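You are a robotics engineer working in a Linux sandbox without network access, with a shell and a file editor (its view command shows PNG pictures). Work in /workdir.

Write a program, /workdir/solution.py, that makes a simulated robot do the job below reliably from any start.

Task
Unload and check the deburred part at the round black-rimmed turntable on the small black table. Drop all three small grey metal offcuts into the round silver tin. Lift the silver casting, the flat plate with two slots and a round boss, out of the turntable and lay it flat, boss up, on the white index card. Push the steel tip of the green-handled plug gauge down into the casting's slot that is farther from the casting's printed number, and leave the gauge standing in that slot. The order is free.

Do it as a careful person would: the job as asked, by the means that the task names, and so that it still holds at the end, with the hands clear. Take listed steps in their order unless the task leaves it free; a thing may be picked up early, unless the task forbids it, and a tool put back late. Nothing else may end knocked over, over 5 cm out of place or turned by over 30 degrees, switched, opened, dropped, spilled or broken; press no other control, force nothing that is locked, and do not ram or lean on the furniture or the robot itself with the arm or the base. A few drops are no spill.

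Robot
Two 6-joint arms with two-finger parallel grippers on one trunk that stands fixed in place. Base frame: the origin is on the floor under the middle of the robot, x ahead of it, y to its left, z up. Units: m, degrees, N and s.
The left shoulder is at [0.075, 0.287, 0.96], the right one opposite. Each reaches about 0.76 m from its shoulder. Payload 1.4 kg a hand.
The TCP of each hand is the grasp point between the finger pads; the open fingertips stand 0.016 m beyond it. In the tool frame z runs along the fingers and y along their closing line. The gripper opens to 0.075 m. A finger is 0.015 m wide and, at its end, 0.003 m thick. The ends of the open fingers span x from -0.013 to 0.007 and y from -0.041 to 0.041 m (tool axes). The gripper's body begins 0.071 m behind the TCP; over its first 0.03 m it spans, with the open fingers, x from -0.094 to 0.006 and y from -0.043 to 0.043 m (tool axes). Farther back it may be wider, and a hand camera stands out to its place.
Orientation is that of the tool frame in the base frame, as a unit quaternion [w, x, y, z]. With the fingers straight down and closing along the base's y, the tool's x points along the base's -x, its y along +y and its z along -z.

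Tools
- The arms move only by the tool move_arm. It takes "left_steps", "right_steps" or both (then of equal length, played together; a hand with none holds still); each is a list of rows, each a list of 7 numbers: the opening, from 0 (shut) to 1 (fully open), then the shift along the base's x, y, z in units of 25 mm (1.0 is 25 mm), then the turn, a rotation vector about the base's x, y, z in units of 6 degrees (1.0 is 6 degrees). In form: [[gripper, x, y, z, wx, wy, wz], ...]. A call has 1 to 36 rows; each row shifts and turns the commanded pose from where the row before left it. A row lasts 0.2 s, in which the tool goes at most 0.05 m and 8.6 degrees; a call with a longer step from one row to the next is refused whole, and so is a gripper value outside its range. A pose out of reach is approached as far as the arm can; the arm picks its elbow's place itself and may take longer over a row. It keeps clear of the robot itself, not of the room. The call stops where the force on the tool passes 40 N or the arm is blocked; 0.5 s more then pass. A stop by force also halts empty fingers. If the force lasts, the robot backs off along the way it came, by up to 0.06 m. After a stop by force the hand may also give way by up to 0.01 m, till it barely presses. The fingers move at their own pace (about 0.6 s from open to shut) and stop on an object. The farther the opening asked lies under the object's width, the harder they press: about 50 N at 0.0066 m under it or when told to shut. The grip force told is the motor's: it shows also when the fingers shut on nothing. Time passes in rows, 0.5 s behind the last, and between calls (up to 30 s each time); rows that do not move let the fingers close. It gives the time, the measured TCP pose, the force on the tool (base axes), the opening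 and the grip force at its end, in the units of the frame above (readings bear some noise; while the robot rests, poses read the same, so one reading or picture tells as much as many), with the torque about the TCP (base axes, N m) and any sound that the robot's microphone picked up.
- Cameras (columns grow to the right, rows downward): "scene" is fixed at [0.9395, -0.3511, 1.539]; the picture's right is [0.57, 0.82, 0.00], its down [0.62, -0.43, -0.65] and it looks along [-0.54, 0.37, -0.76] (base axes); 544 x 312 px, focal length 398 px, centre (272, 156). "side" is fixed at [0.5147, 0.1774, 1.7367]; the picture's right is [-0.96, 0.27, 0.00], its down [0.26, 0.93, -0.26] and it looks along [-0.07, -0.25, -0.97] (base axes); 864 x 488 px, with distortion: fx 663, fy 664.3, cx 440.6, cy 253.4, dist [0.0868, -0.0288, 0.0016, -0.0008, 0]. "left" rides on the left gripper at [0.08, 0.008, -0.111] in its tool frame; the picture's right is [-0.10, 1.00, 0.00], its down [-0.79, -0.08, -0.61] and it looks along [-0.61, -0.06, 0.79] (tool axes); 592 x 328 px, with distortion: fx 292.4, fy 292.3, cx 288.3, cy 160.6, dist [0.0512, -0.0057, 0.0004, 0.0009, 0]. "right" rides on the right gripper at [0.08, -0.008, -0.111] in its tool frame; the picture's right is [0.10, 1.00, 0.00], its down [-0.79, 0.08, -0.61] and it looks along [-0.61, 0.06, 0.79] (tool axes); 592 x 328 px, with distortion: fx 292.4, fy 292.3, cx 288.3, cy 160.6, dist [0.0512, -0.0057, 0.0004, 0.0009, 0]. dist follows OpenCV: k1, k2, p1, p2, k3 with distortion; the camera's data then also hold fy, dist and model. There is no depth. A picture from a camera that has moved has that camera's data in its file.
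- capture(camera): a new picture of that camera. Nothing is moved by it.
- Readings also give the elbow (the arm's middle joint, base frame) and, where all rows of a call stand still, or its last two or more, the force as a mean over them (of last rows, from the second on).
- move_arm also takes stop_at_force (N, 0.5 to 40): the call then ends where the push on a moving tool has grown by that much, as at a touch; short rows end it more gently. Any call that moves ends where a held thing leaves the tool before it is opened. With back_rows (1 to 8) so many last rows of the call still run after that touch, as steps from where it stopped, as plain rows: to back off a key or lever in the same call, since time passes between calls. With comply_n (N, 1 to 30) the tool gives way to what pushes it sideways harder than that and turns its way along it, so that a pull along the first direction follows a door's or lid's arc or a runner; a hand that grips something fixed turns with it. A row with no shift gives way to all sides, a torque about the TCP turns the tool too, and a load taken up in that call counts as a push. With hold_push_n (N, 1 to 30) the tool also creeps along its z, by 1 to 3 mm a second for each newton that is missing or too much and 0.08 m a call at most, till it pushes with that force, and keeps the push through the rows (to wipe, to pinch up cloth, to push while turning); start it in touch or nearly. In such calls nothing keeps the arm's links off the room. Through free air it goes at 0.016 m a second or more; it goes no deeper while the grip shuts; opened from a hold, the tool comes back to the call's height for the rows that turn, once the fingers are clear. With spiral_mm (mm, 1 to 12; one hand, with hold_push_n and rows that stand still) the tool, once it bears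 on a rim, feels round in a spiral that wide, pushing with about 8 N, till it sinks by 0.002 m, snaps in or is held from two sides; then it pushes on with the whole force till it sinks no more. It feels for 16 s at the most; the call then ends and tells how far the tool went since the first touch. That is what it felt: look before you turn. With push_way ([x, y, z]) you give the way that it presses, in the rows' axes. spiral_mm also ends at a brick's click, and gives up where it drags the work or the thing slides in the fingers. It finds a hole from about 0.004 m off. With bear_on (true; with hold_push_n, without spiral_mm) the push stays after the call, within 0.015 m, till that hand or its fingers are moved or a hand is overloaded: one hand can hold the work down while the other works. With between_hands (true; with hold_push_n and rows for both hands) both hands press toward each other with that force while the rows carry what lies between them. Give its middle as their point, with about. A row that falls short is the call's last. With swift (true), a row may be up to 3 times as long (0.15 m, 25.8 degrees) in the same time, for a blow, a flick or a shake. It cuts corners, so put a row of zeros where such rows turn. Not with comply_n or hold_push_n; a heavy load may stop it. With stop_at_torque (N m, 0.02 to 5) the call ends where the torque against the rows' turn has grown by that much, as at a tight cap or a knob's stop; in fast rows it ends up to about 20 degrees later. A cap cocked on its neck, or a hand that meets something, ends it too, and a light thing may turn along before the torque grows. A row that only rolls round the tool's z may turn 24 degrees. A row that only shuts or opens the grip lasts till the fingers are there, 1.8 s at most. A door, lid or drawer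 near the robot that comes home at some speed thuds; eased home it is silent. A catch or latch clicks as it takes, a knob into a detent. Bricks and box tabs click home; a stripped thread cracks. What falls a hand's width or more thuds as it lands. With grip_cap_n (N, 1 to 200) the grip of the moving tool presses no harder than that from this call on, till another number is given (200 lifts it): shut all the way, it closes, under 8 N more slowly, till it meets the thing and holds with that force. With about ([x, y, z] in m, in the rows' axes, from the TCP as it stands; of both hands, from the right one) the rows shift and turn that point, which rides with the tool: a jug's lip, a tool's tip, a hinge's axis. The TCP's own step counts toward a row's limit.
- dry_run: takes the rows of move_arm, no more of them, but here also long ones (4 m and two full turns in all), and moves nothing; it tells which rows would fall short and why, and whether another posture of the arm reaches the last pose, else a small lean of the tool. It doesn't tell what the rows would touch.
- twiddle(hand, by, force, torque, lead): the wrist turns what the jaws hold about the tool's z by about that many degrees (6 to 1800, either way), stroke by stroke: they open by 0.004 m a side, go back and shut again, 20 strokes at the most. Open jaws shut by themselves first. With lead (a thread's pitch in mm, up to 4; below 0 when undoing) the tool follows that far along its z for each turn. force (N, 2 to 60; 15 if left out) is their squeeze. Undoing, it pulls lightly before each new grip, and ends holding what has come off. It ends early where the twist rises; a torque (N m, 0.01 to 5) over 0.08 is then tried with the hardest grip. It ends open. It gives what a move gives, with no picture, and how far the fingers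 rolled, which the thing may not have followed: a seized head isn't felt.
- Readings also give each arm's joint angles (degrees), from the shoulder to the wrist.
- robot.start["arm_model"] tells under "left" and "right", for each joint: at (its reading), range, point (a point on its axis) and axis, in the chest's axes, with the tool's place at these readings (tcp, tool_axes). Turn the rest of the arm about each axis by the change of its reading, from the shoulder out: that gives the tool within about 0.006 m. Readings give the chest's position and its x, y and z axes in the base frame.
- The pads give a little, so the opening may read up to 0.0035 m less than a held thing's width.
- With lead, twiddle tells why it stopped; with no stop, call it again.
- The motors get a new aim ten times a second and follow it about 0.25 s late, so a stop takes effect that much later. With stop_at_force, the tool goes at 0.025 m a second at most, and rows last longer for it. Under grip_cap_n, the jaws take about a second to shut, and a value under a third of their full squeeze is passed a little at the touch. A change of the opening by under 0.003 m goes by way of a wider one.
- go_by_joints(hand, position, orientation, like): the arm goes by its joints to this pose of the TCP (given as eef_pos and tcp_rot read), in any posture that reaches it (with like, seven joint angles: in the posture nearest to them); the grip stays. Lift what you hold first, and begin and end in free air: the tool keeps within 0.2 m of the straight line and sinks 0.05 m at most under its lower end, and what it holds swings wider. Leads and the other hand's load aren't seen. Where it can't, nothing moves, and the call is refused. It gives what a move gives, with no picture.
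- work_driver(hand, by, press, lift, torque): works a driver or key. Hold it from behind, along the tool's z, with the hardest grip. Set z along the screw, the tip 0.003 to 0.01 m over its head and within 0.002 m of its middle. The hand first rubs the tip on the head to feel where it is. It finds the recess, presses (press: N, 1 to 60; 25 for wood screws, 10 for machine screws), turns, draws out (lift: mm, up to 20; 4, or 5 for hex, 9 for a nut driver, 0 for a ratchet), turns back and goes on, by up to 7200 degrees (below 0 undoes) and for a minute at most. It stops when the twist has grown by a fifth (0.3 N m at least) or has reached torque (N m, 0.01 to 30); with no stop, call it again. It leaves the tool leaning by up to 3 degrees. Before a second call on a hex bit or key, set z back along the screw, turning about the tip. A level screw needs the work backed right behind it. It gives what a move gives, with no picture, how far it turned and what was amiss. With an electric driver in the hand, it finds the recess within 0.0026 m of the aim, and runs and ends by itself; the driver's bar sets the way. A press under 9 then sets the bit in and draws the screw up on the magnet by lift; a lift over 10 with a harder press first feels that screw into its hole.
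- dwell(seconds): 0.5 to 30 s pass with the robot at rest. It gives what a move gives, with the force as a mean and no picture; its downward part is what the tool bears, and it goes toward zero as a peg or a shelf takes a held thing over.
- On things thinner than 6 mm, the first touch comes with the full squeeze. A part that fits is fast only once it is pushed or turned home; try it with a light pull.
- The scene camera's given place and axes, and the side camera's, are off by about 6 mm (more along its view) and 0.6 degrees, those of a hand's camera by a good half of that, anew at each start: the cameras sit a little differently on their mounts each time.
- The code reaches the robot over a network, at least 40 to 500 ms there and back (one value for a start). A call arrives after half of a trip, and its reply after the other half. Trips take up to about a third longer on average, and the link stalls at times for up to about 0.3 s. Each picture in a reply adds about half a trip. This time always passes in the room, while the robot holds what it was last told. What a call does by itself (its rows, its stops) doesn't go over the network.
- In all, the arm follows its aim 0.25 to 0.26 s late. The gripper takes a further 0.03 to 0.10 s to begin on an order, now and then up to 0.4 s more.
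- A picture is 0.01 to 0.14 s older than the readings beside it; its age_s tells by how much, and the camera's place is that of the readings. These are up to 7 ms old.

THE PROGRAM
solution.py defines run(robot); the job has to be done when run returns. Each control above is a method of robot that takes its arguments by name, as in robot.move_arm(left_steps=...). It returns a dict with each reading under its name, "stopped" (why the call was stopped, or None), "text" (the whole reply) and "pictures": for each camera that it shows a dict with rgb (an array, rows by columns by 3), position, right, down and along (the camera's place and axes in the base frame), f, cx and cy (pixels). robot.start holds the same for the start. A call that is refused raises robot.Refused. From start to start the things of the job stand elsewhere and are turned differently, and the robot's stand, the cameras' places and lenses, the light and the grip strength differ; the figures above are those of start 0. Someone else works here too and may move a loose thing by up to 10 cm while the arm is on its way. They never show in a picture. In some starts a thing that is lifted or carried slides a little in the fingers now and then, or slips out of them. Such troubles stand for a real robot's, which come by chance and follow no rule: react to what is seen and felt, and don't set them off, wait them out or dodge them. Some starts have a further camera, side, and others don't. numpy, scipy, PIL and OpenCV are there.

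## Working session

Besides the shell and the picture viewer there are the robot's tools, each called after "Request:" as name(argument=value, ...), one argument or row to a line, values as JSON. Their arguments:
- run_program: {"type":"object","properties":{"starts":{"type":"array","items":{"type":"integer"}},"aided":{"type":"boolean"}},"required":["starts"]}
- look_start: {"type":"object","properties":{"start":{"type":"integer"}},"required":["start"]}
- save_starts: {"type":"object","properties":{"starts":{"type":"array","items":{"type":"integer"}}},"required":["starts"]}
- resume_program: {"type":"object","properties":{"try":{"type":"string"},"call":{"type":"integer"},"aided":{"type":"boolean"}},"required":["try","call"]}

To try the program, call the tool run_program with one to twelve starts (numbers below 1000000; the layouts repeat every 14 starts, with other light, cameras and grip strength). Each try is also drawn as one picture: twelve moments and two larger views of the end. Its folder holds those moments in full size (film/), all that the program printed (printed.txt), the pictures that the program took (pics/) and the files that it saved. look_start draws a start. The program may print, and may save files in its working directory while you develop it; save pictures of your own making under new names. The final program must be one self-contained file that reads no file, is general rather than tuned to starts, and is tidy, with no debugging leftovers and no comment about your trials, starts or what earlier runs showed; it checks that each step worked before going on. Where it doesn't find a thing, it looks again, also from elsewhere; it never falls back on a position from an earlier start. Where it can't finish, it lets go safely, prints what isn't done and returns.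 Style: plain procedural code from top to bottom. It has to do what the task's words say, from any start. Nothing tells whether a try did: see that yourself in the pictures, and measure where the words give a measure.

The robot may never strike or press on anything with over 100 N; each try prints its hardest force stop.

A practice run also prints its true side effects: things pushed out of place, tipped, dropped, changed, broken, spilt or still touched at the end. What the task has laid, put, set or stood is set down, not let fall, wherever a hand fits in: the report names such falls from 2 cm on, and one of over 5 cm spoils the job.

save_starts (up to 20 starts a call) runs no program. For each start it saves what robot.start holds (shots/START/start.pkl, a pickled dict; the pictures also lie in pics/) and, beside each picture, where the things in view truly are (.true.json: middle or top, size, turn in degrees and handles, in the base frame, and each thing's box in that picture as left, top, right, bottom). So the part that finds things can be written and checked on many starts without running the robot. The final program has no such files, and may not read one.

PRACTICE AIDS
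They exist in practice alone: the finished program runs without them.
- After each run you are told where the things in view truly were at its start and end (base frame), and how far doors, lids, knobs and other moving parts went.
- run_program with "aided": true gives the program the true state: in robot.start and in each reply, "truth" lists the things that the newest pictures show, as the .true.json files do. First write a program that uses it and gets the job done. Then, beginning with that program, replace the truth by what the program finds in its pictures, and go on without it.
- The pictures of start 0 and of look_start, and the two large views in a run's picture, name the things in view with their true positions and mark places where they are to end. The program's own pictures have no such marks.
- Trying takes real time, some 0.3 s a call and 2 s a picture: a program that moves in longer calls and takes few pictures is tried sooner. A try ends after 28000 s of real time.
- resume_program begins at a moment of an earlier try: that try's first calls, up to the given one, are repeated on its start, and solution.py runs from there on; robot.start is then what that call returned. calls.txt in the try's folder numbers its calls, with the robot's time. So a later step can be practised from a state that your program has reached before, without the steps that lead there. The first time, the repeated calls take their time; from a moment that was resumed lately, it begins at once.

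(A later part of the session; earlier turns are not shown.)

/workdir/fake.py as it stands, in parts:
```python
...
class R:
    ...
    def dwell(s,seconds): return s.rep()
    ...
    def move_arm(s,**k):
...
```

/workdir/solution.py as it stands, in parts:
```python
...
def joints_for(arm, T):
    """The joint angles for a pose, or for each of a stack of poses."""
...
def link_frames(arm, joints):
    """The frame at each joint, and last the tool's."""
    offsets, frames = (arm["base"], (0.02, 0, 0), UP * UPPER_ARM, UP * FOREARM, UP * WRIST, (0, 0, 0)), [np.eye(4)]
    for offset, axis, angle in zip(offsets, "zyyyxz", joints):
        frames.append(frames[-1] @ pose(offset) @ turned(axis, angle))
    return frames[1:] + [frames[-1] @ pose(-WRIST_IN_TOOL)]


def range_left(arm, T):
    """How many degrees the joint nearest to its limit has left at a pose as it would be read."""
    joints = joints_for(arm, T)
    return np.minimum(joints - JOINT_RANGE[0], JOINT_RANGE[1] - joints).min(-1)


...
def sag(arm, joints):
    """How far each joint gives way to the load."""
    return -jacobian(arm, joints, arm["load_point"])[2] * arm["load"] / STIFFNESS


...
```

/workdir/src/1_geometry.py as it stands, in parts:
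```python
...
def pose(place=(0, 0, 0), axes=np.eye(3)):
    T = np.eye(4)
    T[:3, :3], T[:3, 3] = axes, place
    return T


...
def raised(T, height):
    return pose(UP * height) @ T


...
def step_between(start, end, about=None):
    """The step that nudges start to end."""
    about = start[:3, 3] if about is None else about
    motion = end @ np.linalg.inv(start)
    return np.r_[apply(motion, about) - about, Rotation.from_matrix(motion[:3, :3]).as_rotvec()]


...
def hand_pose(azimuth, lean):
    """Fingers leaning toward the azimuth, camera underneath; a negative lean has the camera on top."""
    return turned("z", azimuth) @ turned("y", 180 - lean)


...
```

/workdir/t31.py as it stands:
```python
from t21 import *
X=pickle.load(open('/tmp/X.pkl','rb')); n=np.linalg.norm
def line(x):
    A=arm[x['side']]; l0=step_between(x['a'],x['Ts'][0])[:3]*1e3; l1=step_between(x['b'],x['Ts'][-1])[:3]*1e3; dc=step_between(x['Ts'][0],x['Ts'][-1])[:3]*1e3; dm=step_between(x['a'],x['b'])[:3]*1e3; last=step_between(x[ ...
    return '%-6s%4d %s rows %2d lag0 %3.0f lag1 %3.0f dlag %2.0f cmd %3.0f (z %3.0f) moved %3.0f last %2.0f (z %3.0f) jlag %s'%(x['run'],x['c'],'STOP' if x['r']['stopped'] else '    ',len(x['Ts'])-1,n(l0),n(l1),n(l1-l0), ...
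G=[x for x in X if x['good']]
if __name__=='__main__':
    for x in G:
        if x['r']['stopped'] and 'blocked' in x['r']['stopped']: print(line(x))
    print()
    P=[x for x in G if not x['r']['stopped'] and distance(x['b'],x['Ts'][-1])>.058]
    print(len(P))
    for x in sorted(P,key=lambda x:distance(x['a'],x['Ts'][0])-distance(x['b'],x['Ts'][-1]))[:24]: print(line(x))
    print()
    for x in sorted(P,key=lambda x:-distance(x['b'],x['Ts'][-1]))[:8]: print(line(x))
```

```bash
cd /workdir && cat src/5_job.py | sed -n 420,720p
```

```text
    return np.linalg.inv(T) @ GAUGE_LYING


def slot_bottom(cell):
    """The middle of the slot that is farther from the number, on the card."""
    return one(cell, "casting")["T"] @ pose(SLOT * [1, -cell["number side"], 0])


def plan_insertion(cell, arm, grip, things):
    """The cost and the hand pose that best stands the gauge, held as given, in its slot."""
    def penalty(T):
        if not reaches(arm, T, raised(T, 0.04), backed_off(T, 0.04)):
            return np.inf
        return tightness(clearance(arm, T, GAUGE_OPENING, things), 0.005, 0.015)

    poses = [pose(slot_bottom(cell)[:3, 3]) @ turned("z", yaw) @ np.linalg.inv(grip) for yaw in range(0, 360, 6)]
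    return best_option([(((joints_for(arm, T)[4:] / [25, 60]) ** 2).sum(), T) for T in poses], penalty)


def standing_grips(cell, things):
    """The grips from which the gauge can be stood in its slot, each with its cost and its arm."""
    options = []
    for arm in cell["arms"].values():
        for facing, lean in [(180, lean) for lean in range(-45, -14, 5)] + [(0, 45), (0, 55)]:
            grip = gauge_grip(facing, lean, 0.071)
            cost = plan_insertion(cell, arm, grip, things[arm["side"]])[0] + ((abs(lean) - 35) / 15) ** 2
            if cost < np.inf:
                options.append((cost, arm, grip))
    return options


def gauge_penalty(cell, arm, lying, grip, things):
    return grasp_penalty(cell, arm, lying @ np.linalg.inv(grip), GAUGE_OPENING, things[arm["side"]], 0.04)


def plan_gauge_grasp(cell, lying, grips, things):
    """The cost, the arm and the best of some grips for the gauge as it lies."""
    return best_option(grips, lambda arm, grip: gauge_penalty(cell, arm, lying, grip, things))


def turning_grips(cell, things):
    """The grips in which the gauge can be taken as it lies now, each with its cost and its arm."""
    options = []
    for arm, facing, lean, from_tip, gap in product(cell["arms"].values(), (0, 180), range(-24, 49, 12),
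                                                    (0.042, 0.055, 0.07), (0.0007, 0.004)):
        grip = gauge_grip(facing, lean, from_tip, gap)
        cost = gauge_penalty(cell, arm, one(cell, "gauge")["T"], grip, things)
        if cost < np.inf:
            options.append((cost + (lean / 25) ** 2 + abs(from_tip - 0.05) / 0.03 + 4 * (gap > 0.001), arm, grip))
    return options


def plan_gauge_turn(cell, grips, things):
    """An arm, a grip and a new place for the gauge, from which it can be taken in a standing grip."""
    centre, table, turning = middle(one(cell, "gauge")), one(cell, "table"), turning_grips(cell, things)
    if not grips or not turning:
        return None
    options, least = [], min(cost for cost, _, _ in grips)
    spots = plane_grid(centre - 0.3, centre + 0.3, 0, 0.015).reshape(-1, 3)
    for yaw in range(0, 360, 15):
        lying = turned("z", yaw) @ GAUGE_LYING
        margins = inside_table(table, spots[:, None] + apply(lying, [UP * 0, UP * 0.085])).min(1)
        costs = np.linalg.norm((spots - centre)[:, :2], axis=1) / 0.05 + np.maximum(0.012 - margins, 0) / 0.008
        options += [(costs[k], pose(spots[k]) @ lying) for k in np.flatnonzero(margins > 0.004)]
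    grips = [(cost - least, arm, grip) for cost, arm, grip in grips if cost < least + 1.2]

    def penalty(lying):
        if not any(range_left(arm, lying @ np.linalg.inv(grip)) > 2 for _, arm, grip in grips):
            return np.inf
        total = tightness(depth_outside(apply(lying, SURFACES["gauge"]), things["left"][1:]).min(), 0.005, 0.015)
        for choice in (grips, turning):
            if total < np.inf:
                total += plan_gauge_grasp(cell, lying, choice, things)[0]
        return total

    plan = best_option(options, penalty)[1]
    return plan and (*plan_gauge_grasp(cell, *plan, turning, things)[1], *plan)


def turn_gauge(cell, arm, grip, lying):
    """Lay the gauge down in a new place, keeping it low over the table; tells whether that worked."""
    gauge = one(cell, "gauge")
    park(cell, other_arm(cell, arm))
    if take(cell, arm, gauge, gauge["T"] @ np.linalg.inv(grip), GAUGE_OPENING, 0.04) and lift(cell, arm, 0.02):
        goal = lying @ np.linalg.inv(arm["grip"])
        goal = goal if reaches(arm, goal) else lying @ np.linalg.inv(grip)
        if go(cell, arm, raised(goal, 0.02), low=True) and lower(cell, arm, goal):
            leave(cell, arm)
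            return True
    put_back(cell, arm)
    return False


def watch_slot(cell, arm, grip, grasp):
    """Set the other hand to look along the slot, clear of the arm that will bring the gauge."""
    plan = plan_insertion(cell, arm, grip, low_obstacles(cell, arm, one(cell, "gauge")))[1] or []
    hands = [hand for T in plan for hand in (T, raised(T, 0.04), backed_off(T, 0.04))] + [backed_off(grasp, 0.02)]
    targets = apply(slot_bottom(cell), [(x, 0, z) for x in (-0.02, 0, 0.02) for z in (0.017, 0.035, 0.055)])
    post_watcher(cell, arm, targets, 0.2, [part for hand in hands for part in arm_body(arm, hand)],
                 along=heading(slot_bottom(cell)[:3, 0]))


def measure_gauge(cell, arm):
    """Find the held gauge against the casting itself; fails if either is not where it should be."""
    if not arm["held"]:
        return False
    casting, views = one(cell, "casting"), all_views(cell)
    if not confirm(cell, casting, views, SLIDING):
        return False
    for view in views:
        fit([view], [casting], [(view, view["T"], spread(1, 0.2))], (1.5, 1), others(cell, casting))
    return measure_load(cell, arm, views)


def tip_in_slot(cell):
    """The end of the gauge's tip, measured from the bottom of its slot."""
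    return apply(np.linalg.inv(slot_bottom(cell)), one(cell, "gauge")["T"][:3, 3])


def hand_for_tip(cell, arm, tip):
    """The hand pose that holds the gauge upright with its tip at a place measured from the slot's bottom."""
    gauge = one(cell, "gauge")["T"]
    axis = np.cross(gauge[:3, 2], UP)
    step = np.r_[apply(slot_bottom(cell), tip) - gauge[:3, 3], unit(axis) * np.radians(tilt(gauge))]
    return nudge(true_pose(arm), step, gauge[:3, 3])


def tip_weights(cell, arm):
    """What counts in a miss of the hand: mainly how far it takes the tip across the slot."""
    to_tip = np.eye(6)
    to_tip[:3, 3:] = np.cross(np.eye(3), arm["held"]["T"][:3, 3] - true_pose(arm)[:3, 3]).T
    return block_diag(np.diag([0.2, 1, 0.4]) @ slot_bottom(cell)[:3, :3].T, 0.02 * np.eye(3)) @ to_tip


def is_seated(cell, most_tilt, most_off):
    along, across, height = np.abs(tip_in_slot(cell))
    return tilt(one(cell, "gauge")["T"]) < most_tilt and along < 0.025 and max(across, height) < most_off


def bring_gauge(cell, arm):
    """Hold the gauge upright over its slot, with the other hand watching."""
    plan = plan_insertion(cell, arm, arm["grip"], low_obstacles(cell, arm))[1]
    if not plan or not go(cell, arm, raised(*plan, PLATE + 0.02), low=True):
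        return False
    if is_parked(cell, other_arm(cell, arm)):
        watch_slot(cell, arm, arm["grip"], true_pose(arm))
    return measure_gauge(cell, arm)


def line_up_gauge(cell, arm, across):
    """Bring the tip just over the slot, so far across its middle, correcting by what is seen."""
    for height in (0.008, 0.003, 0.003, 0.003):
        goal = hand_for_tip(cell, arm, (0, across, PLATE + height))
        move_straight(cell, arm, goal, 0.004, 0.0007, tip_weights(cell, arm))
        if not measure_gauge(cell, arm):
            return False
        if height < 0.005 and abs(tip_in_slot(cell)[1] - across) < 0.001 and tilt(arm["held"]["T"]) < 2.5:
            break
    return True


def find_slot(cell, arm):
    """Try the tip in the slot till it sinks in, lined up anew each time and mostly against the way it slid off."""
    across = 0
    for next_offset in (-0.001, 0, -0.002, 0.001, 0.002, 0):
        if not line_up_gauge(cell, arm, across):
            return False
        move_straight(cell, arm, hand_for_tip(cell, arm, (0, across, PLATE - 0.007)), 0.001)
        if not measure_gauge(cell, arm):
            return False
        if tip_in_slot(cell)[2] < PLATE - 0.003:
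            return True
        across = next_offset * np.sign(tip_in_slot(cell)[1])
    return False


def push_gauge_home(cell, arm):
    """Push the tip down the slot and ease off; tells whether the gauge then stands upright on the bottom."""
    for depth in (0.004, -0.003, -0.001, -0.006, -0.001, -0.001):
        move_straight(cell, arm, hand_for_tip(cell, arm, tip_in_slot(cell) * [1, 1, 0] + UP * depth), 0.002)
        if not measure_gauge(cell, arm) or tip_in_slot(cell)[2] > PLATE - 0.003:
            return False
        if depth == -0.001 and is_seated(cell, 3, 0.003):
            return True
    return False


def insert_gauge(cell, arm, grip):
    """Take the gauge in a standing grip and leave it in its slot, or else where it was."""
    gauge = one(cell, "gauge")
    grasp = gauge["T"] @ np.linalg.inv(grip)
    watch_slot(cell, arm, grip, grasp)
    lifted = take(cell, arm, gauge, grasp, GAUGE_OPENING, 0.04) and lift(cell, arm, 0.03)
    for _ in range(3 if lifted else 0):
        if bring_gauge(cell, arm) and find_slot(cell, arm) and push_gauge_home(cell, arm):
            leave(cell, arm)
        if arm["held"]:
            move_straight(cell, arm, raised(true_pose(arm), max(PLATE + 0.02 - tip_in_slot(cell)[2], 0)), 0.004)
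        if not (arm["held"] and look_for(cell, "casting") and casting_is_placed(cell)):
            break
        watch_slot(cell, arm, arm["grip"], true_pose(arm))
    put_back(cell, arm)


def gauge_is_standing(cell):
    return is_known(cell, "casting", "gauge") and is_seated(cell, 10, 0.006)


def stand_gauge(cell):
    """Stand the gauge in the casting on the card, after turning it on the table if no good grip reaches it."""
    if casting_is_placed(cell):
        read_number(cell)
    patience = 5
    for _ in range(8):
        if not casting_is_placed(cell) or not look_for(cell, "gauge") or gauge_is_standing(cell):
            return
        gauge = one(cell, "gauge")
        things = {side: low_obstacles(cell, arm, gauge) for side, arm in cell["arms"].items()}
        grips = standing_grips(cell, things)
        cost, plan = plan_gauge_grasp(cell, gauge["T"], grips, things)
        turn = cost > patience and plan_gauge_turn(cell, grips, things)
        if turn:
            patience += 4 * turn_gauge(cell, *turn)
        elif plan:
            insert_gauge(cell, *plan)
        else:
            survey(cell)


# ---------------------------------------------------------------- the job

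STEPS = [(clear_offcuts, offcuts_are_cleared, "not all three offcuts are in the tin"),
         (place_casting, casting_is_placed, "the casting does not lie flat on the card"),
         (stand_gauge, gauge_is_standing, "the gauge does not stand in the slot farther from the number")]


def room(table):
    """Further things to keep clear of: the trunk's beam, the bench to the left, the pins round the turntable."""
    return [dict(kind="room", model=model([], [prism(*block)]), T=T) for block, T in (
        ((rectangle(30, 0, 280, 900), 0, 870), np.eye(4)),
        ((rectangle(0, 550, 2000, 500), -700, 700), table["T"]),
        ((circle(0, 0, 97), 0, 58), table["T"]))]


def set_up(robot):
    """The state of the work: both arms, the fixed cameras and the things found."""
    start = robot.start
    cell = {"robot": robot, "arms": {}, "cameras": {}, "things": [], "room": [], "surveys": 0, "blank surveys": 0,
            "offcuts left": 3, "drop spots": [], "failed grasps": np.zeros((0, 4, 4)), "number side": 1}
    for side, y in (("left", 0.3), ("right", -0.3)):
        cell["arms"][side] = dict(
            side=side, base=np.array(start["chest position"]) + [0.06, y, 0], opening=FULL_OPENING,
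            held=None, grip=None, load=0, load_point=np.zeros(3), friction=FRICTION, way=np.zeros(6),
            samples=[], errors=ERROR_USUAL, seen_at=np.zeros((0, 4, 4)), local_errors=np.zeros((0, 6)))
    take_readings(cell, start)
    for side, arm in cell["arms"].items():
        arm.update(command=arm["read"], mount=camera_mount(arm, start["pictures"][side]))
    return cell


def look_for_table(cell):
    """Find the table and what is on it with the fixed cameras, helped by the hands' if need be."""
    pictures, arms, helpers = cell["robot"].start["pictures"], cell["arms"].values(), []
    views = {name: make_view(pictures[name]) for name in ("scene", "side") if name in pictures}
    for _ in range(3):
        table = find_table([mask_arms(view, arms) for view in views.values()] + helpers)
        if table:
            cell.update(things=[table], room=room(table), cameras={name: view["T"] for name, view in views.items()})
            for kind in ("casting", "tin", "card", "gauge"):
                find_again(cell, kind, list(views.values()))
            for thing in all_of(cell, "casting"):
                thing["sure"] = False
            return True
        for arm in arms:
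            move_straight(cell, arm, pose((0.04, 0, 0.01)) @ true_pose(arm) @ turned("y", -6), 0.02)
        helpers = [dict(capture(cell, arm["side"]), T=true_pose(arm) @ arm["mount"]) for arm in arms]
        views = {name: capture(cell, name) for name in views}
    return False


def run(robot):
    cell = set_up(robot)
    if not look_for_table(cell):
        print("Nothing is done: the table with the turntable was not found.")
        return
    for _ in range(3):
        survey(cell)
        for step, is_done, _ in STEPS:
            if not is_done(cell):
                step(cell)
        for arm in cell["arms"].values():
            park(cell, arm)
        all_in_place(cell, fixed_views(cell))
        left_open = [complaint for _, is_done, complaint in STEPS if not is_done(cell)]
        if not left_open:
            print("Done: the offcuts are in the tin, the casting is on the card, the gauge stands in its slot.")
            return
    print("Not done: " + "; ".join(left_open) + ".")
```

```bash
cd /workdir && cat t21.py; python3 t30.py; python3 t31.py | cut -c1-150 | head -90
```

```text
from dev import *
arm=dict(left=dict(base=np.array([.06,.3,.96])),right=dict(base=np.array([.06,-.3,.96])))
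def rp(r,side):
    w,x,y,z=r[side+'_tcp_rot']; return pose(r[side+'_eef_pos'],Rotation.from_quat([x,y,z,w]).as_matrix())
def calls(run):
    R=pickle.load(open(rundir(run)+'/log.pkl','rb')); d=load(int(run.split(':')[1])); cmd={s:rp(d,s) for s in arm}; prev=d; good={s:True for s in arm}
    for c,k,r in R['moves']:
        for side in arm:
            rows=k.get(side+'_steps')
            if not rows: continue
            Ts=[cmd[side]]
            for row in rows: Ts.append(nudge(Ts[-1],np.r_[np.array(row[1:4])*.025,np.radians(row[4:])*6]))
            yield dict(c=c,side=side,Ts=Ts,a=rp(prev,side),b=rp(r,side),r=r,prev=prev,good=good[side])
            cmd[side]=rp(r,side) if r['stopped'] else Ts[-1]
            if r['stopped']: good[side]=False
        prev=r
if __name__=='__main__':
  for run,cs in (('15:5',(89,90)),('15:0',(75,)),('15:13',(78,79)),('15:1',(77,))):
    for x in calls(run):
        if x['c'] in cs:
            A=arm[x['side']]; q0=joints_for(A,x['a']); print(run,x['c'],x['r']['stopped'],'q0',q0.round(1),'q1-q0',(joints_for(A,x['b'])-q0).round(1),'moved',((x['b']-x['a'])[:3,3]*1e3).round())
            for T in x['Ts'][:1]+x['Ts'][1:][-5:]: print('    ',((T-x['a'])[:3,3]*1e3).round(),(joints_for(A,T)-q0).round(1),'abs',joints_for(A,T)[2:4].round(1))
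runs/011_start0 FileNotFoundError(2, 'No such file or directory')
runs/012_start0 FileNotFoundError(2, 'No such file or directory')
runs/013_start0 FileNotFoundError(2, 'No such file or directory')
runs/014_start0 FileNotFoundError(2, 'No such file or directory')
4881
10:0    78 STOP rows 20 lag0   4 lag1  75 dlag 77 cmd  78 (z  72) moved   1 last  4 (z   4) jlag [-2.2 -2.1 -8. ]
15:0    75 STOP rows 10 lag0  60 lag1 113 dlag 53 cmd  55 (z  54) moved  14 last 16 (z -15) jlag [ -4.7  -2.1 -11. ]
15:5    90 STOP rows  5 lag0  59 lag1  70 dlag 11 cmd   6 (z  -5) moved  17 last  3 (z   1) jlag [-3.5 -1.1 -5.3]
17:0    74 STOP rows 12 lag0   8 lag1  61 dlag 68 cmd  69 (z  64) moved   1 last  6 (z   5) jlag [-2.2 -1.5 -6.1]
17:12  102 STOP rows 10 lag0  56 lag1 106 dlag 50 cmd  52 (z  52) moved  14 last  8 (z  -8) jlag [-4.2 -2.9 -9.9]
17:4    75 STOP rows 10 lag0  50 lag1 101 dlag 51 cmd  51 (z  51) moved  19 last 10 (z  -9) jlag [-4.2 -3.  -9.1]
17:6    89 STOP rows 10 lag0  59 lag1 110 dlag 51 cmd  53 (z  53) moved  13 last  9 (z  -9) jlag [ -4.2  -2.4 -10.6]
18:0    27 STOP rows 16 lag0  51 lag1 135 dlag 85 cmd  86 (z  86) moved  27 last 11 (z -10) jlag [ -5.2  -3.4 -12.9]
18:6    28 STOP rows 16 lag0  52 lag1 136 dlag 84 cmd  87 (z  87) moved  25 last 12 (z -12) jlag [ -5.8  -2.5 -13.2]
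19:14   89 STOP rows  2 lag0  61 lag1  77 dlag 16 cmd  12 (z  11) moved   4 last  6 (z   6) jlag [-2.6 -2.4 -6.9]
19:20  113 STOP rows 10 lag0  77 lag1 116 dlag 39 cmd  40 (z  40) moved  17 last 15 (z -15) jlag [ -4.4  -2.2 -12.1]
19:25  111 STOP rows 11 lag0  76 lag1  98 dlag 24 cmd  62 (z -62) moved  81 last 10 (z  10) jlag [-3.3 -2.5 -9.3]

118
10:1    95      rows 19 lag0   5 lag1  68 dlag 70 cmd  73 (z  66) moved   4 last  4 (z   3) jlag [-2.2 -1.6 -7.8]
15:0    74      rows 12 lag0   7 lag1  60 dlag 66 cmd  70 (z  65) moved   4 last  6 (z   5) jlag [-2.  -1.7 -5.9]
15:13   77      rows 12 lag0   9 lag1  60 dlag 68 cmd  71 (z  66) moved   3 last  6 (z   6) jlag [-2.2 -1.2 -6.2]
17:6    88      rows 12 lag0   8 lag1  59 dlag 67 cmd  70 (z  64) moved   3 last  6 (z   5) jlag [-1.6 -1.8 -6.3]
15:1    77      rows 10 lag0  55 lag1  85 dlag 31 cmd  51 (z  51) moved  21 last  6 (z  -6) jlag [-3.8 -2.3 -6.8]
15:13   78      rows 10 lag0  60 lag1  88 dlag 28 cmd  54 (z  54) moved  26 last  9 (z  -9) jlag [-3.6 -1.9 -7.9]
15:2    81      rows 10 lag0  48 lag1  74 dlag 26 cmd  51 (z  51) moved  26 last 10 (z  -9) jlag [-3.4 -2.  -5.9]
17:2    75      rows 10 lag0  49 lag1  74 dlag 26 cmd  50 (z  49) moved  25 last  7 (z  -6) jlag [-3.3 -2.2 -5.8]
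17:7    77      rows 10 lag0  54 lag1  78 dlag 24 cmd  51 (z  51) moved  28 last 13 (z -12) jlag [-3.4 -2.1 -6.5]
15:9    76      rows 10 lag0  45 lag1  69 dlag 25 cmd  48 (z  48) moved  25 last  4 (z  -4) jlag [-3.  -2.1 -6.1]
15:13  153      rows 10 lag0  44 lag1  68 dlag 25 cmd  47 (z  47) moved  25 last  7 (z  -7) jlag [-3.6 -1.5 -5.7]
10:1    96      rows  9 lag0  68 lag1  92 dlag 26 cmd  59 (z  59) moved  33 last  2 (z   2) jlag [-4.5 -2.  -7.1]
15:8    74      rows 10 lag0  51 lag1  74 dlag 24 cmd  51 (z  51) moved  28 last 11 (z -10) jlag [-3.2 -2.3 -6.4]
19:20  111      rows  4 lag0  37 lag1  60 dlag 23 cmd  24 (z  22) moved   1 last  6 (z   6) jlag [-2.5 -1.1 -5.6]
19:14   88      rows  4 lag0  39 lag1  61 dlag 23 cmd  24 (z  22) moved   1 last  6 (z   6) jlag [-2.1 -1.9 -5.6]
19:25  100      rows  4 lag0  36 lag1  58 dlag 22 cmd  23 (z  21) moved   1 last  6 (z   5) jlag [-2.1 -1.6 -5.3]
15:3   102      rows 10 lag0  42 lag1  65 dlag 23 cmd  49 (z  49) moved  27 last 12 (z -12) jlag [-3.  -1.9 -5.5]
17:10  150      rows 10 lag0  45 lag1  67 dlag 23 cmd  50 (z  49) moved  27 last 13 (z -12) jlag [-3.4 -1.9 -5.2]
19:21   79      rows  4 lag0  38 lag1  60 dlag 22 cmd  23 (z  21) moved   2 last  6 (z   5) jlag [-2.6 -1.3 -5.4]
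19:27   77      rows  4 lag0  36 lag1  58 dlag 22 cmd  23 (z  21) moved   1 last  6 (z   5) jlag [-2.2 -1.2 -5.4]
15:5    79      rows 10 lag0  53 lag1  73 dlag 21 cmd  52 (z  52) moved  31 last 15 (z -14) jlag [-3.2 -2.  -5.9]
19:17  145      rows  3 lag0  41 lag1  59 dlag 17 cmd  18 (z  15) moved   1 last  6 (z   5) jlag [-2.5 -1.7 -5.4]
19:20  112      rows  3 lag0  60 lag1  77 dlag 17 cmd  18 (z  17) moved   1 last  6 (z   6) jlag [-2.8 -1.9 -7. ]
19:23  115      rows  3 lag0  42 lag1  59 dlag 17 cmd  18 (z  15) moved   1 last  6 (z   5) jlag [-1.9 -1.8 -6.5]

10:1    96      rows  9 lag0  68 lag1  92 dlag 26 cmd  59 (z  59) moved  33 last  2 (z   2) jlag [-4.5 -2.  -7.1]
19:21  190      rows  4 lag0  80 lag1  90 dlag 10 cmd  10 (z  -8) moved   0 last  1 (z  -1) jlag [5.7 1.6 2.4]
15:13   79      rows  5 lag0  88 lag1  88 dlag  2 cmd   6 (z   6) moved   5 last 15 (z -15) jlag [-3.7 -1.7 -8.1]
15:13   78      rows 10 lag0  60 lag1  88 dlag 28 cmd  54 (z  54) moved  26 last  9 (z  -9) jlag [-3.6 -1.9 -7.9]
19:25  102      rows 10 lag0  75 lag1  88 dlag 14 cmd  39 (z  38) moved  25 last 11 (z -11) jlag [-3.5 -2.4 -7.3]
15:1    77      rows 10 lag0  55 lag1  85 dlag 31 cmd  51 (z  51) moved  21 last  6 (z  -6) jlag [-3.8 -2.3 -6.8]
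19:21  164      rows  4 lag0  74 lag1  84 dlag 10 cmd  10 (z  -8) moved   0 last  1 (z  -1) jlag [ 6.1  2.2 -0. ]
15:1    78      rows  6 lag0  85 lag1  81 dlag  5 cmd  10 (z  10) moved  14 last 13 (z -13) jlag [-3.3 -2.4 -6.7]
```

```bash
cd /workdir && tail -32 runs/020_start6/calls.txt | cut -c1-140 | head -16; tail -5 runs/020_start6/dbg.txt | cut -c1-200; grep -n "take casting\|plan_casting_grasp" runs/020_start6/dbg.txt | cut -c1-200; sed -n 1,60p src/1_geometry.py
```

```text
4 35.9 s move_arm
5 36.0 s capture
6 42.2 s move_arm
7 45.8 s move_arm
8 45.9 s capture
9 47.6 s capture
10 47.8 s capture
11 66.4 s move_arm
12 67.4 s move_arm
13 67.5 s capture
14 69.7 s capture
15 69.8 s capture
16 72.3 s move_arm
17 72.4 s capture
18 76.7 s move_arm
19 78.2 s move_arm
[27]  !! stopped in row 16 (left hand): the arm was blocked; the commanded pose is now the measured one
[29]  !! stopped in row 16 (left hand): the arm was blocked; the commanded pose is now the measured one
[32]  !! stopped in row 1 (left hand): the arm was blocked; the commanded pose is now the measured one
[34]  !! stopped in row 16 (left hand): the arm was blocked; the commanded pose is now the measured one
[35]  clock 115s real 210s cpu 57s
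29:[10]  plan_casting_grasp 1.0s ['left', '[657.  23. 828.] az -46 lean 60 side 4']
38:[19]  take casting True w 39.7 err[-0.5 -2.3  0.2] yaw -136/-135.0 tilt 3.8/3 F [-4.6  2.3  1.2]
"""Unload the deburring turntable: offcuts into the tin, casting onto the card, gauge into its slot.

Everything on the table is found by fitting the edges of simple solid models to the pictures.
The same fit tells where a hand truly is, which corrects the arms' readings. Grasps and paths
are chosen by reach and clearance, and every step is checked and repeated if it failed.
Poses are 4 x 4 matrices in the base frame, in metres; the models are written in millimetres.
"""
from functools import lru_cache
from itertools import product

import cv2
import numpy as np
from scipy.linalg import block_diag
from scipy.spatial import ConvexHull
from scipy.spatial.transform import Rotation

UP = np.array([0.0, 0.0, 1.0])
TABLE_HEIGHT = 0.74
FULL_OPENING = 0.075


# ---------------------------------------------------------------- poses

def unit(v):
    return v / np.maximum(np.linalg.norm(v, axis=-1, keepdims=True), 1e-12)


def pose(place=(0, 0, 0), axes=np.eye(3)):
    T = np.eye(4)
    T[:3, :3], T[:3, 3] = axes, place
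    return T


def turned(axis, degrees):
    i, j = dict(x=(1, 2), y=(2, 0), z=(0, 1))[axis]
    T, cos, sin = np.eye(4), np.cos(np.radians(degrees)), np.sin(np.radians(degrees))
    T[i, i], T[i, j], T[j, i], T[j, j] = cos, -sin, sin, cos
    return T


def flat_pose(x, y, z, yaw):
    return pose((x, y, z)) @ turned("z", yaw)


def raised(T, height):
    return pose(UP * height) @ T


def apply(T, points):
    return np.asarray(points, float) @ T[:3, :3].T + T[:3, 3]


def nudge(T, step, about=None):
    """T moved by a step: a shift and a rotation vector about a point (T's origin by default)."""
    about = T[:3, 3] if about is None else about
    turn = Rotation.from_rotvec(step[3:]).as_matrix()
    return pose(about + turn @ (T[:3, 3] - about) + step[:3], turn @ T[:3, :3])


def step_between(start, end, about=None):
```

```bash
cd /workdir && cat > ex/b.py <<'EOF'


def run(robot):
    np.set_printoptions(precision=1, suppress=True, linewidth=200)
    arm=dict(base=np.array([.06,.3,.96]),load=6.3,load_point=np.array([0,0,.02]))
    def rp(r):
        w,x,y,z=r['left_tcp_rot']; return pose(r['left_eef_pos'],Rotation.from_quat([x,y,z,w]).as_matrix())
    def cmd(T):
        q=joints_for(arm,T); return link_frames(arm,q-sag(arm,q))[-1]
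    def joints(T):
        x,y,z,w=Rotation.from_matrix(T[:3,:3]).as_quat()
        return robot.go_by_joints(hand='left',position=T[:3,3].tolist(),orientation=[w,x,y,z])
    def rep(t,r,C):
        s=step_between(rp(r),C)
        print(t,'STOP' if r['stopped'] else 'ok  ','at',(rp(r)[:3,3]*1e3).round(),'lag %.0f/%.1f'%(np.linalg.norm(s[:3])*1e3,np.degrees(np.linalg.norm(s[3:]))),'jl',joints_for(arm,C)-joints_for(arm,rp(r)),'F',np.array(r['left_wrist_force']),'w %.1f'%(r['left_gripper_width']*1e3))
    R0=rp(robot.start)
    for h in (.01,.03,.06,.1,.14):
        C=cmd(raised(R0,h)); r=joints(C)
    for reach,lean in product((.66,.62,.58,.52,.45,.38),(60,45,25)):
        T=pose((.06+reach*np.cos(-.45),.3+reach*np.sin(-.45),.97))@hand_pose(-30,lean)
        C=cmd(T)
        if range_left(arm,C)<2 or range_left(arm,T)<2: continue
        for way in (1,-1):
            try:
                joints(raised(C,-.03*way)); joints(C)
            except robot.Refused as e: print('refused',str(e)[:60]); continue
            r=robot.dwell(seconds=1); rep('r %.2f lean %d way %2d'%(reach,lean,way),r,C)
            r=robot.move_arm(left_steps=[[0]*7]); print('      ->','STOP' if r['stopped'] else 'ok')
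            if r['left_gripper_width']<.02: return
EOF
cat src/[0-9]_*.py ex/b.py > solution.py; grep -n "def hand_pose" -A6 src/1_geometry.py
```

```text
85:def hand_pose(azimuth, lean):
86-    """Fingers leaning toward the azimuth, camera underneath; a negative lean has the camera on top."""
87-    return turned("z", azimuth) @ turned("y", 180 - lean)
88-
89-
90-# ---------------------------------------------------------------- models
91-# An edge is a row: start, end, the normals of its two faces, whether it is sharp (otherwise it
```

Request:
resume_program(
  try="020_start6",
  call=19,
)

```text
start 6: the program ran to its end; ended at 191 s after 106 calls; force stops 0; side effects: casting done is still touched; casting done doesn't lie flat; picture: runs/021_start6/film.png
truly, at the start (base frame, m): sprue offcut middle [0.544, -0.191, 0.744], turned -135.0 degrees; offcut tin middle [0.534, -0.018, 0.765], turned -135.0 degrees; sprue offcut middle [0.541, -0.148, 0.744], turned 29.0 degrees; sprue offcut middle [0.542, 0.105, 0.744], turned 92.0 degrees; finished casting middle [0.69, 0.065, 0.819], turned -135.0 degrees; index card middle [0.61, -0.134, 0.741], turned -85.0 degrees; plug gauge middle [0.559, -0.251, 0.747], turned -85.0 degrees; deburred slot top [0.694, 0.098, 0.797], turned -135.0 degrees
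truly, at the end (base frame, m): sprue offcut middle [0.544, -0.191, 0.744], turned -135.0 degrees; offcut tin middle [0.534, -0.018, 0.765], turned -135.0 degrees; sprue offcut middle [0.541, -0.148, 0.744], turned 29.0 degrees; sprue offcut middle [0.542, 0.105, 0.744], turned 92.0 degrees; finished casting middle [0.419, 0.18, 0.955], turned -117.0 degrees; index card middle [0.61, -0.134, 0.741], turned -85.0 degrees; plug gauge middle [0.559, -0.251, 0.747], turned -85.0 degrees; deburred slot top [0.404, 0.215, 0.944], turned -117.0 degrees; black turntable middle [0.691, 0.066, 0.763], turned to 0.0 degrees (shut 0.0, open 360.0)
truly, parts that move: black turntable turns from 0 (shut) to 360 (open) degrees: -0 at the start, -0 to -0 on the way, 0 at the end
978.] lag 50/8.5 jl [-0.2 -1.7 -2.3 -4.3 -0.7  1. ] F [-6.8  3.2 -8. ] w 39.5
      -> ok
r 0.58 lean 45 way -1 ok   at [584.  45. 965.] lag 61/10.1 jl [-0.1 -3.3 -1.6 -5.  -0.6  1. ] F [ 6.7 -2.5 -4.4] w 39.5
      -> ok
r 0.52 lean 60 way  1 ok   at [528.  71. 961.] lag 74/12.1 jl [ 0.1 -3.3 -2.5 -6.2 -0.4  0.8] F [ 0.4 -0.5 -8.6] w 39.5
      -> ok
r 0.52 lean 60 way -1 ok   at [528.  70. 976.] lag 60/11.2 jl [ 0.1 -2.1 -1.2 -7.7 -0.4  0.8] F [ 1.2 -1.  -4.5] w 39.5
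      -> ok
r 0.52 lean 45 way  1 ok   at [529.  70. 969.] lag 54/9.1 jl [-0.2 -2.3 -2.5 -4.1 -0.9  1. ] F [-2.   1.1 -7.8] w 39.5
      -> ok
r 0.52 lean 45 way -1 ok   at [528.  71. 973.] lag 50/9.5 jl [-0.1 -2.3 -1.3 -5.7 -0.8  1.1] F [ 1.3 -0.7 -3.8] w 39.5
      -> ok
r 0.52 lean 25 way  1 ok   at [530.  71. 979.] lag 25/4.6 jl [-0.2 -0.9 -2.4 -1.1 -1.3  0.6] F [-6.3  3.3 -8.8] w 39.5
      -> ok
refused it found no way there; nothing moved
r 0.45 lean 60 way  1 ok   at [465. 102. 964.] lag 67/11.7 jl [ 0.  -2.8 -2.4 -6.3 -0.4  0.7] F [ 0.2 -0.5 -8.6] w 39.5
      -> ok
r 0.45 lean 60 way -1 ok   at [465. 101. 978.] lag 53/10.5 jl [-0.  -1.4 -1.3 -7.7 -0.5  0.7] F [ 0.1 -0.6 -4.1] w 39.5
      -> ok
r 0.45 lean 45 way  1 ok   at [466. 101. 965.] lag 53/9.1 jl [-0.2 -2.5 -2.6 -3.8 -0.9  1.1] F [ 0.2  0.5 -8.1] w 39.5
      -> ok
r 0.45 lean 45 way -1 ok   at [466. 101. 971.] lag 47/9.1 jl [-0.1 -2.2 -1.6 -5.2 -0.7  1. ] F [ 3.6 -0.2 -4. ] w 39.5
      -> ok
r 0.45 lean 25 way  1 ok   at [467. 101. 975.] lag 25/4.7 jl [-0.2 -1.2 -1.8 -1.5 -1.1  0.8] F [-4.3  3.2 -8.3] w 39.5
      -> ok
r 0.45 lean 25 way -1 ok   at [466. 101. 970.] lag 30/5.9 jl [-0.2 -2.3 -1.1 -2.3 -0.9  0.7] F [ 1.6 -0.3 -6.5] w 39.5
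      -> ok
r 0.38 lean 60 way  1 ok   at [402. 132. 966.] lag 61/11.2 jl [ 0.1 -2.3 -2.5 -6.3 -0.1  0.9] F [ 0.2 -1.8 -8.9] w 39.5
      -> ok
r 0.38 lean 60 way -1 ok   at [402. 132. 976.] lag 52/10.5 jl [ 0.1 -1.2 -1.5 -7.7 -0.1  0.8] F [-0.8 -0.3 -4. ] w 39.5
      -> ok
r 0.38 lean 45 way  1 ok   at [403. 132. 965.] lag 49/8.9 jl [-0.4 -2.2 -2.7 -3.9 -1.   0.9] F [ 0.   0.9 -9.5] w 39.5
      -> ok
r 0.38 lean 45 way -1 ok   at [403. 132. 974.] lag 41/8.7 jl [-0.1 -1.6 -1.1 -5.8 -0.5  0.9] F [ 1.9 -0.1 -3.2] w 39.5
      -> ok
r 0.38 lean 25 way  1 ok   at [404. 131. 970.] lag 25/4.9 jl [-0.2 -1.4 -1.9 -1.3 -1.2  0.6] F [-2.9  0.8 -8.2] w 39.5
      -> ok
r 0.38 lean 25 way -1 ok   at [404. 131. 975.] lag 22/5.0 jl [-0.2 -1.5 -0.8 -2.5 -1.2  0.6] F [ 0.8  0.2 -4.9] w 39.5
      -> ok
```

```bash
cd /workdir && paste -d' ' - - < <(grep -v refused runs/021_start6/printed.txt) | cut -c1-170 | head -14; grep -c STOP runs/021_start6/printed.txt
```

```text
r 0.66 lean 60 way  1 ok   at [654.  11. 978.] lag 70/11.1 jl [-0.1 -2.1 -2.8 -6.1 -0.5  0.7] F [-7.   3.3 -7.4] w 39.5       -> ok
r 0.66 lean 60 way -1 ok   at [653.  11. 958.] lag 90/13.6 jl [-0.1 -4.  -2.1 -7.4 -0.5  0.7] F [ 5.7 -1.5 -6.3] w 39.5       -> STOP
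r 0.62 lean 60 way  1 ok   at [618.  28. 957.] lag 87/12.9 jl [ 0.  -3.9 -2.8 -6.  -0.3  1.1] F [-0.7  0.  -9.4] w 39.5       -> STOP
r 0.62 lean 60 way -1 ok   at [618.  28. 962.] lag 82/13.0 jl [-0.  -3.8 -1.5 -7.6 -0.5  1. ] F [ 5.7 -2.4 -5.2] w 39.5       -> STOP
r 0.58 lean 60 way  1 ok   at [582.  44. 957.] lag 83/12.8 jl [ 0.1 -3.9 -2.5 -6.2 -0.2  1.1] F [ 1.8 -1.  -9.2] w 39.5       -> ok
r 0.58 lean 60 way -1 ok   at [582.  44. 968.] lag 72/12.2 jl [ 0.1 -3.1 -1.6 -7.4 -0.3  1.1] F [ 5.  -0.9 -5.2] w 39.5       -> ok
r 0.58 lean 45 way  1 ok   at [584.  45. 978.] lag 50/8.5 jl [-0.2 -1.7 -2.3 -4.3 -0.7  1. ] F [-6.8  3.2 -8. ] w 39.5       -> ok
r 0.58 lean 45 way -1 ok   at [584.  45. 965.] lag 61/10.1 jl [-0.1 -3.3 -1.6 -5.  -0.6  1. ] F [ 6.7 -2.5 -4.4] w 39.5       -> ok
r 0.52 lean 60 way  1 ok   at [528.  71. 961.] lag 74/12.1 jl [ 0.1 -3.3 -2.5 -6.2 -0.4  0.8] F [ 0.4 -0.5 -8.6] w 39.5       -> ok
r 0.52 lean 60 way -1 ok   at [528.  70. 976.] lag 60/11.2 jl [ 0.1 -2.1 -1.2 -7.7 -0.4  0.8] F [ 1.2 -1.  -4.5] w 39.5       -> ok
r 0.52 lean 45 way  1 ok   at [529.  70. 969.] lag 54/9.1 jl [-0.2 -2.3 -2.5 -4.1 -0.9  1. ] F [-2.   1.1 -7.8] w 39.5       -> ok
r 0.52 lean 45 way -1 ok   at [528.  71. 973.] lag 50/9.5 jl [-0.1 -2.3 -1.3 -5.7 -0.8  1.1] F [ 1.3 -0.7 -3.8] w 39.5       -> ok
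r 0.52 lean 25 way  1 ok   at [530.  71. 979.] lag 25/4.6 jl [-0.2 -0.9 -2.4 -1.1 -1.3  0.6] F [-6.3  3.3 -8.8] w 39.5       -> ok
r 0.45 lean 60 way  1 ok   at [465. 102. 964.] lag 67/11.7 jl [ 0.  -2.8 -2.4 -6.3 -0.4  0.7] F [ 0.2 -0.5 -8.6] w 39.5       -> ok
3
```

```bash
cd /workdir && sed -n 19,34p runs/021_start6/calls.txt | cut -c1-100 | tr '\n' ';'; cat > ex/b.py <<'EOF'


def run(robot):
    np.set_printoptions(precision=1, suppress=True, linewidth=200)
    arm=dict(base=np.array([.06,.3,.96]),load=6.3,load_point=np.array([0,0,.02])); S=dict(r=robot.start)
    def rp(r):
        w,x,y,z=r['left_tcp_rot']; return pose(r['left_eef_pos'],Rotation.from_quat([x,y,z,w]).as_matrix())
    def cmd(T,share=1):
        q=joints_for(arm,T); return link_frames(arm,q-share*sag(arm,q))[-1]
    def joints(T):
        x,y,z,w=Rotation.from_matrix(T[:3,:3]).as_quat()
        return robot.go_by_joints(hand='left',position=T[:3,3].tolist(),orientation=[w,x,y,z],like=list(S['r']['left_joint angles']))
    def rep(t,r,C):
        s=step_between(rp(r),C); dt=r['clock']-S['r']['clock']; S['r']=r
        print(t,r['stopped'] or 'ok','dt %.2f'%dt,'rise',((rp(r)-R0)[:3,3]*1e3),'lag %.0f'%(np.linalg.norm(s[:3])*1e3),'jl',joints_for(arm,C)-joints_for(arm,rp(r)),'F',np.array(r['left_wrist_force']))
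    R0=rp(robot.start)
    for s in (.3,.6,1):
        C=cmd(R0,s); rep('share %.1f'%s,joints(C),C)
    for h in (.02,.04,.06,.1,.14):
        C=cmd(raised(R0,h)); rep('up %.2f'%h,joints(C),C)
    rep('dwell',robot.dwell(seconds=.5),C)
    q=joints_for(arm,C)
    for d in (4,2,0):
        C=link_frames(arm,q-d*np.array([0,1,1,1,0,0]))[-1]; rep('from above %d'%d,joints(C),C)
    rep('dwell',robot.dwell(seconds=.5),C)
    rep('same',joints(C),C); rep('dwell',robot.dwell(seconds=.5),C)
    for d in (.2,.4,.6,.8):
        C=link_frames(arm,q+d*np.array([0,1,0,0,0,0]))[-1]; rep('shoulder down %.1f'%d,joints(C),C)
    for d in (3,10,25):
        C=link_frames(arm,q+d*np.array([1,0,0,0,0,0]))[-1]; rep('base %d'%d,joints(C),C); rep('dwell',robot.dwell(seconds=.5),C)
    for d in (10,40):
        C=link_frames(arm,q+np.array([25,0,0,0,0,d]))[-1]; rep('roll %d'%d,joints(C),C)
EOF
cat src/[0-9]_*.py ex/b.py > solution.py
```

```text
19 78.0 s move_arm;20 78.8 s go_by_joints;21 79.6 s go_by_joints;22 80.5 s go_by_joints;23 81.3 s go_by_joints;24 82.2 s go_by_joints;25 83.1 s go_by_joints;26 84.0 s go_by_joints;27 85.5 s dwell;28 86.3 s move_arm;29 87.2 s go_by_joints;30 88.2 s go_by_joints;31 89.7 s dwell;32 91.0 s move_arm;33 92.1 s go_by_joints;34 92.9 s go_by_joints;
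```

Request:
resume_program(
  try="020_start6",
  call=19,
)

```text
start 6: the program ran to its end; ended at 102 s after 27 calls; force stops 0; side effects: casting done is still touched; casting done doesn't lie flat; picture: runs/022_start6/film.png
truly, at the start (base frame, m): sprue offcut middle [0.544, -0.191, 0.744], turned -135.0 degrees; offcut tin middle [0.534, -0.018, 0.765], turned -135.0 degrees; sprue offcut middle [0.541, -0.148, 0.744], turned 29.0 degrees; sprue offcut middle [0.542, 0.105, 0.744], turned 92.0 degrees; finished casting middle [0.69, 0.065, 0.819], turned -135.0 degrees; index card middle [0.61, -0.134, 0.741], turned -85.0 degrees; plug gauge middle [0.559, -0.251, 0.747], turned -85.0 degrees; deburred slot top [0.694, 0.098, 0.797], turned -135.0 degrees
truly, at the end (base frame, m): sprue offcut middle [0.544, -0.191, 0.744], turned -135.0 degrees; offcut tin middle [0.534, -0.018, 0.765], turned -135.0 degrees; sprue offcut middle [0.541, -0.148, 0.744], turned 29.0 degrees; sprue offcut middle [0.542, 0.105, 0.744], turned 92.0 degrees; finished casting middle [0.756, 0.354, 0.995], turned -133.0 degrees; index card middle [0.61, -0.134, 0.741], turned -85.0 degrees; plug gauge middle [0.559, -0.251, 0.747], turned -85.0 degrees; deburred slot top [0.761, 0.393, 0.992], turned -133.0 degrees; black turntable middle [0.691, 0.066, 0.763], turned to 0.0 degrees (shut 0.0, open 360.0)
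truly, parts that move: black turntable turns from 0 (shut) to 360 (open) degrees: 0 at the start, 0 to 0 on the way, 0 at the end
-2.3 -5.7  0.7  0.5] F [ 6.1 -2.1 -9.4]
up 0.04 ok dt 0.80 rise [-2.3  2.4 23.1] lag 95 jl [-0.2 -4.2 -2.8 -6.3  0.8  0.7] F [  1.3  -0.6 -10.5]
up 0.06 ok dt 0.90 rise [-1.4  1.4 42.4] lag 95 jl [-0.1 -4.5 -2.3 -6.7  0.8  0.8] F [  5.2  -2.2 -10.8]
up 0.10 ok dt 0.80 rise [ 0.3  0.5 83.9] lag 93 jl [-0.2 -4.4 -2.4 -6.4  0.5  0.8] F [ -5.1   2.4 -10.6]
up 0.14 ok dt 0.90 rise [  0.9   0.7 125.7] lag 90 jl [-0.2 -4.1 -2.6 -6.4  0.5  0.8] F [  0.7   0.4 -10.5]
dwell ok dt 1.10 rise [  0.8   0.3 125.4] lag 91 jl [-0.2 -4.1 -2.7 -6.3  0.5  0.8] F [ 0.5  0.2 -9.2]
from above 4 ok dt 0.80 rise [ 12.   -4.2 210.9] lag 98 jl [-0.2 -4.  -2.7 -7.9  0.5  1.2] F [-0.9  0.2 -8.1]
from above 2 ok dt 0.80 rise [  7.   -3.3 195.8] lag 66 jl [-0.1 -2.1 -1.6 -7.4  0.4  1.3] F [10.4 -4.5 -2.8]
from above 0 ok dt 0.90 rise [ -0.8   0.  150.3] lag 67 jl [-0.2 -2.1 -1.7 -7.5  0.3  1.4] F [-12.1   5.4  -8.4]
dwell ok dt 1.10 rise [ -1.5  -0.4 148.8] lag 68 jl [-0.1 -2.2 -1.7 -7.8  0.3  1.4] F [-3.7  1.8 -5.5]
same ok dt 0.80 rise [ -1.5  -0.4 148.7] lag 68 jl [-0.1 -2.2 -1.7 -7.7  0.3  1.4] F [-2.3  1.6 -6. ]
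dwell ok dt 1.00 rise [ -1.5  -0.4 148.6] lag 69 jl [-0.1 -2.2 -1.8 -7.7  0.3  1.4] F [-2.4  1.3 -5.7]
shoulder down 0.2 ok dt 0.80 rise [ -1.4  -0.5 147.5] lag 67 jl [-0.1 -2.1 -1.8 -7.6  0.4  1.4] F [-1.6  1.4 -5.2]
shoulder down 0.4 ok dt 0.80 rise [ -0.9  -0.9 147. ] lag 66 jl [-0.1 -2.  -1.9 -7.3  0.4  1.4] F [-9.1  3.1 -7. ]
shoulder down 0.6 ok dt 0.80 rise [ -0.8  -0.3 144.5] lag 66 jl [-0.1 -2.  -2.  -7.3  0.3  1.3] F [-7.   2.4 -6. ]
shoulder down 0.8 ok dt 0.80 rise [ -0.8  -0.4 141.7] lag 67 jl [-0.1 -1.9 -2.2 -7.1  0.4  1.4] F [-2.7  1.8 -5.1]
base 3 ok dt 0.80 rise [ 11.   27.1 141.9] lag 75 jl [ 0.2 -2.7 -2.1 -7.3  0.1  1.3] F [-8.7  3.  -8.2]
dwell ok dt 1.10 rise [ 11.7  27.9 142.2] lag 75 jl [ 0.1 -2.8 -1.8 -7.5  0.1  1.2] F [-2.7  1.6 -6.8]
base 10 ok dt 0.90 rise [ 39.2 109.3 142.1] lag 75 jl [-0.5 -2.7 -2.3 -6.9 -0.1  1.1] F [-8.2  2.6 -8.2]
dwell ok dt 1.10 rise [ 39.2 109.4 142.2] lag 75 jl [-0.5 -2.7 -2.3 -6.9 -0.1  1.1] F [-2.5  1.7 -7. ]
base 25 ok dt 1.00 rise [ 60.5 297.7 144.3] lag 76 jl [-1.8 -2.4 -2.2 -7.2  1.6  0.9] F [ 6.8  4.9 -5.2]
dwell ok dt 1.10 rise [ 60.6 272.6 144. ] lag 73 jl [ 0.2 -2.6 -2.  -7.4  0.7  0.9] F [-2.6 -0.3 -6.3]
roll 10 ok dt 0.80 rise [ 63.2 277.9 145.3] lag 74 jl [ 0.2 -2.5 -2.1 -7.3  0.3  1.8] F [-3.  -0.8 -7.1]
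roll 40 ok dt 1.00 rise [ 73.2 293.3 154.6] lag 77 jl [ 0.2 -2.4 -2.2 -7.5  0.1  2.6] F [10.7  0.8 -2.9]
```

```bash
cd /workdir && cat lg.sh ev.sh; ./lg.sh 019 21 140 215 | cut -c1-210 | head -70
```

```text
#!/bin/bash
# lg.sh RUN START lo hi [exclude-regex]
awk -v lo=$3 -v hi=$4 '{n=substr($1,2)+0; if(n>=lo&&n<=hi)print}' runs/$(printf %03d $1)_start$2/dbg.txt | grep -vE "${5:-zzzz}" | sed 's/  */ /g; s/\[ /[/g; s/ \]/]/g; s/move_straight/ms/; s/the commanded pose is now the measured one//' | cut -c1-${W:-175}
#!/bin/bash
# ev.sh RUN [starts] -> unusual events
for d in runs/$(printf %03d $1)_start${2:-*}; do echo "== $d $(tail -1 $d/dbg.txt | cut -c1-80)"; grep -E "!!|False|MISSING|MOVED|NOT REG|PUT BACK|>> survey|Error|None$" $d/dbg.txt | grep -v "leave ->" | tail -n +2 | sed 's/  */ /g' | cut -c1-${W:-150} | head -${N:-14}; done./lg.sh: line 3: printf: 019: invalid octal number
awk: fatal: cannot open file `runs/001_start21/dbg.txt' for reading: No such file or directory
```

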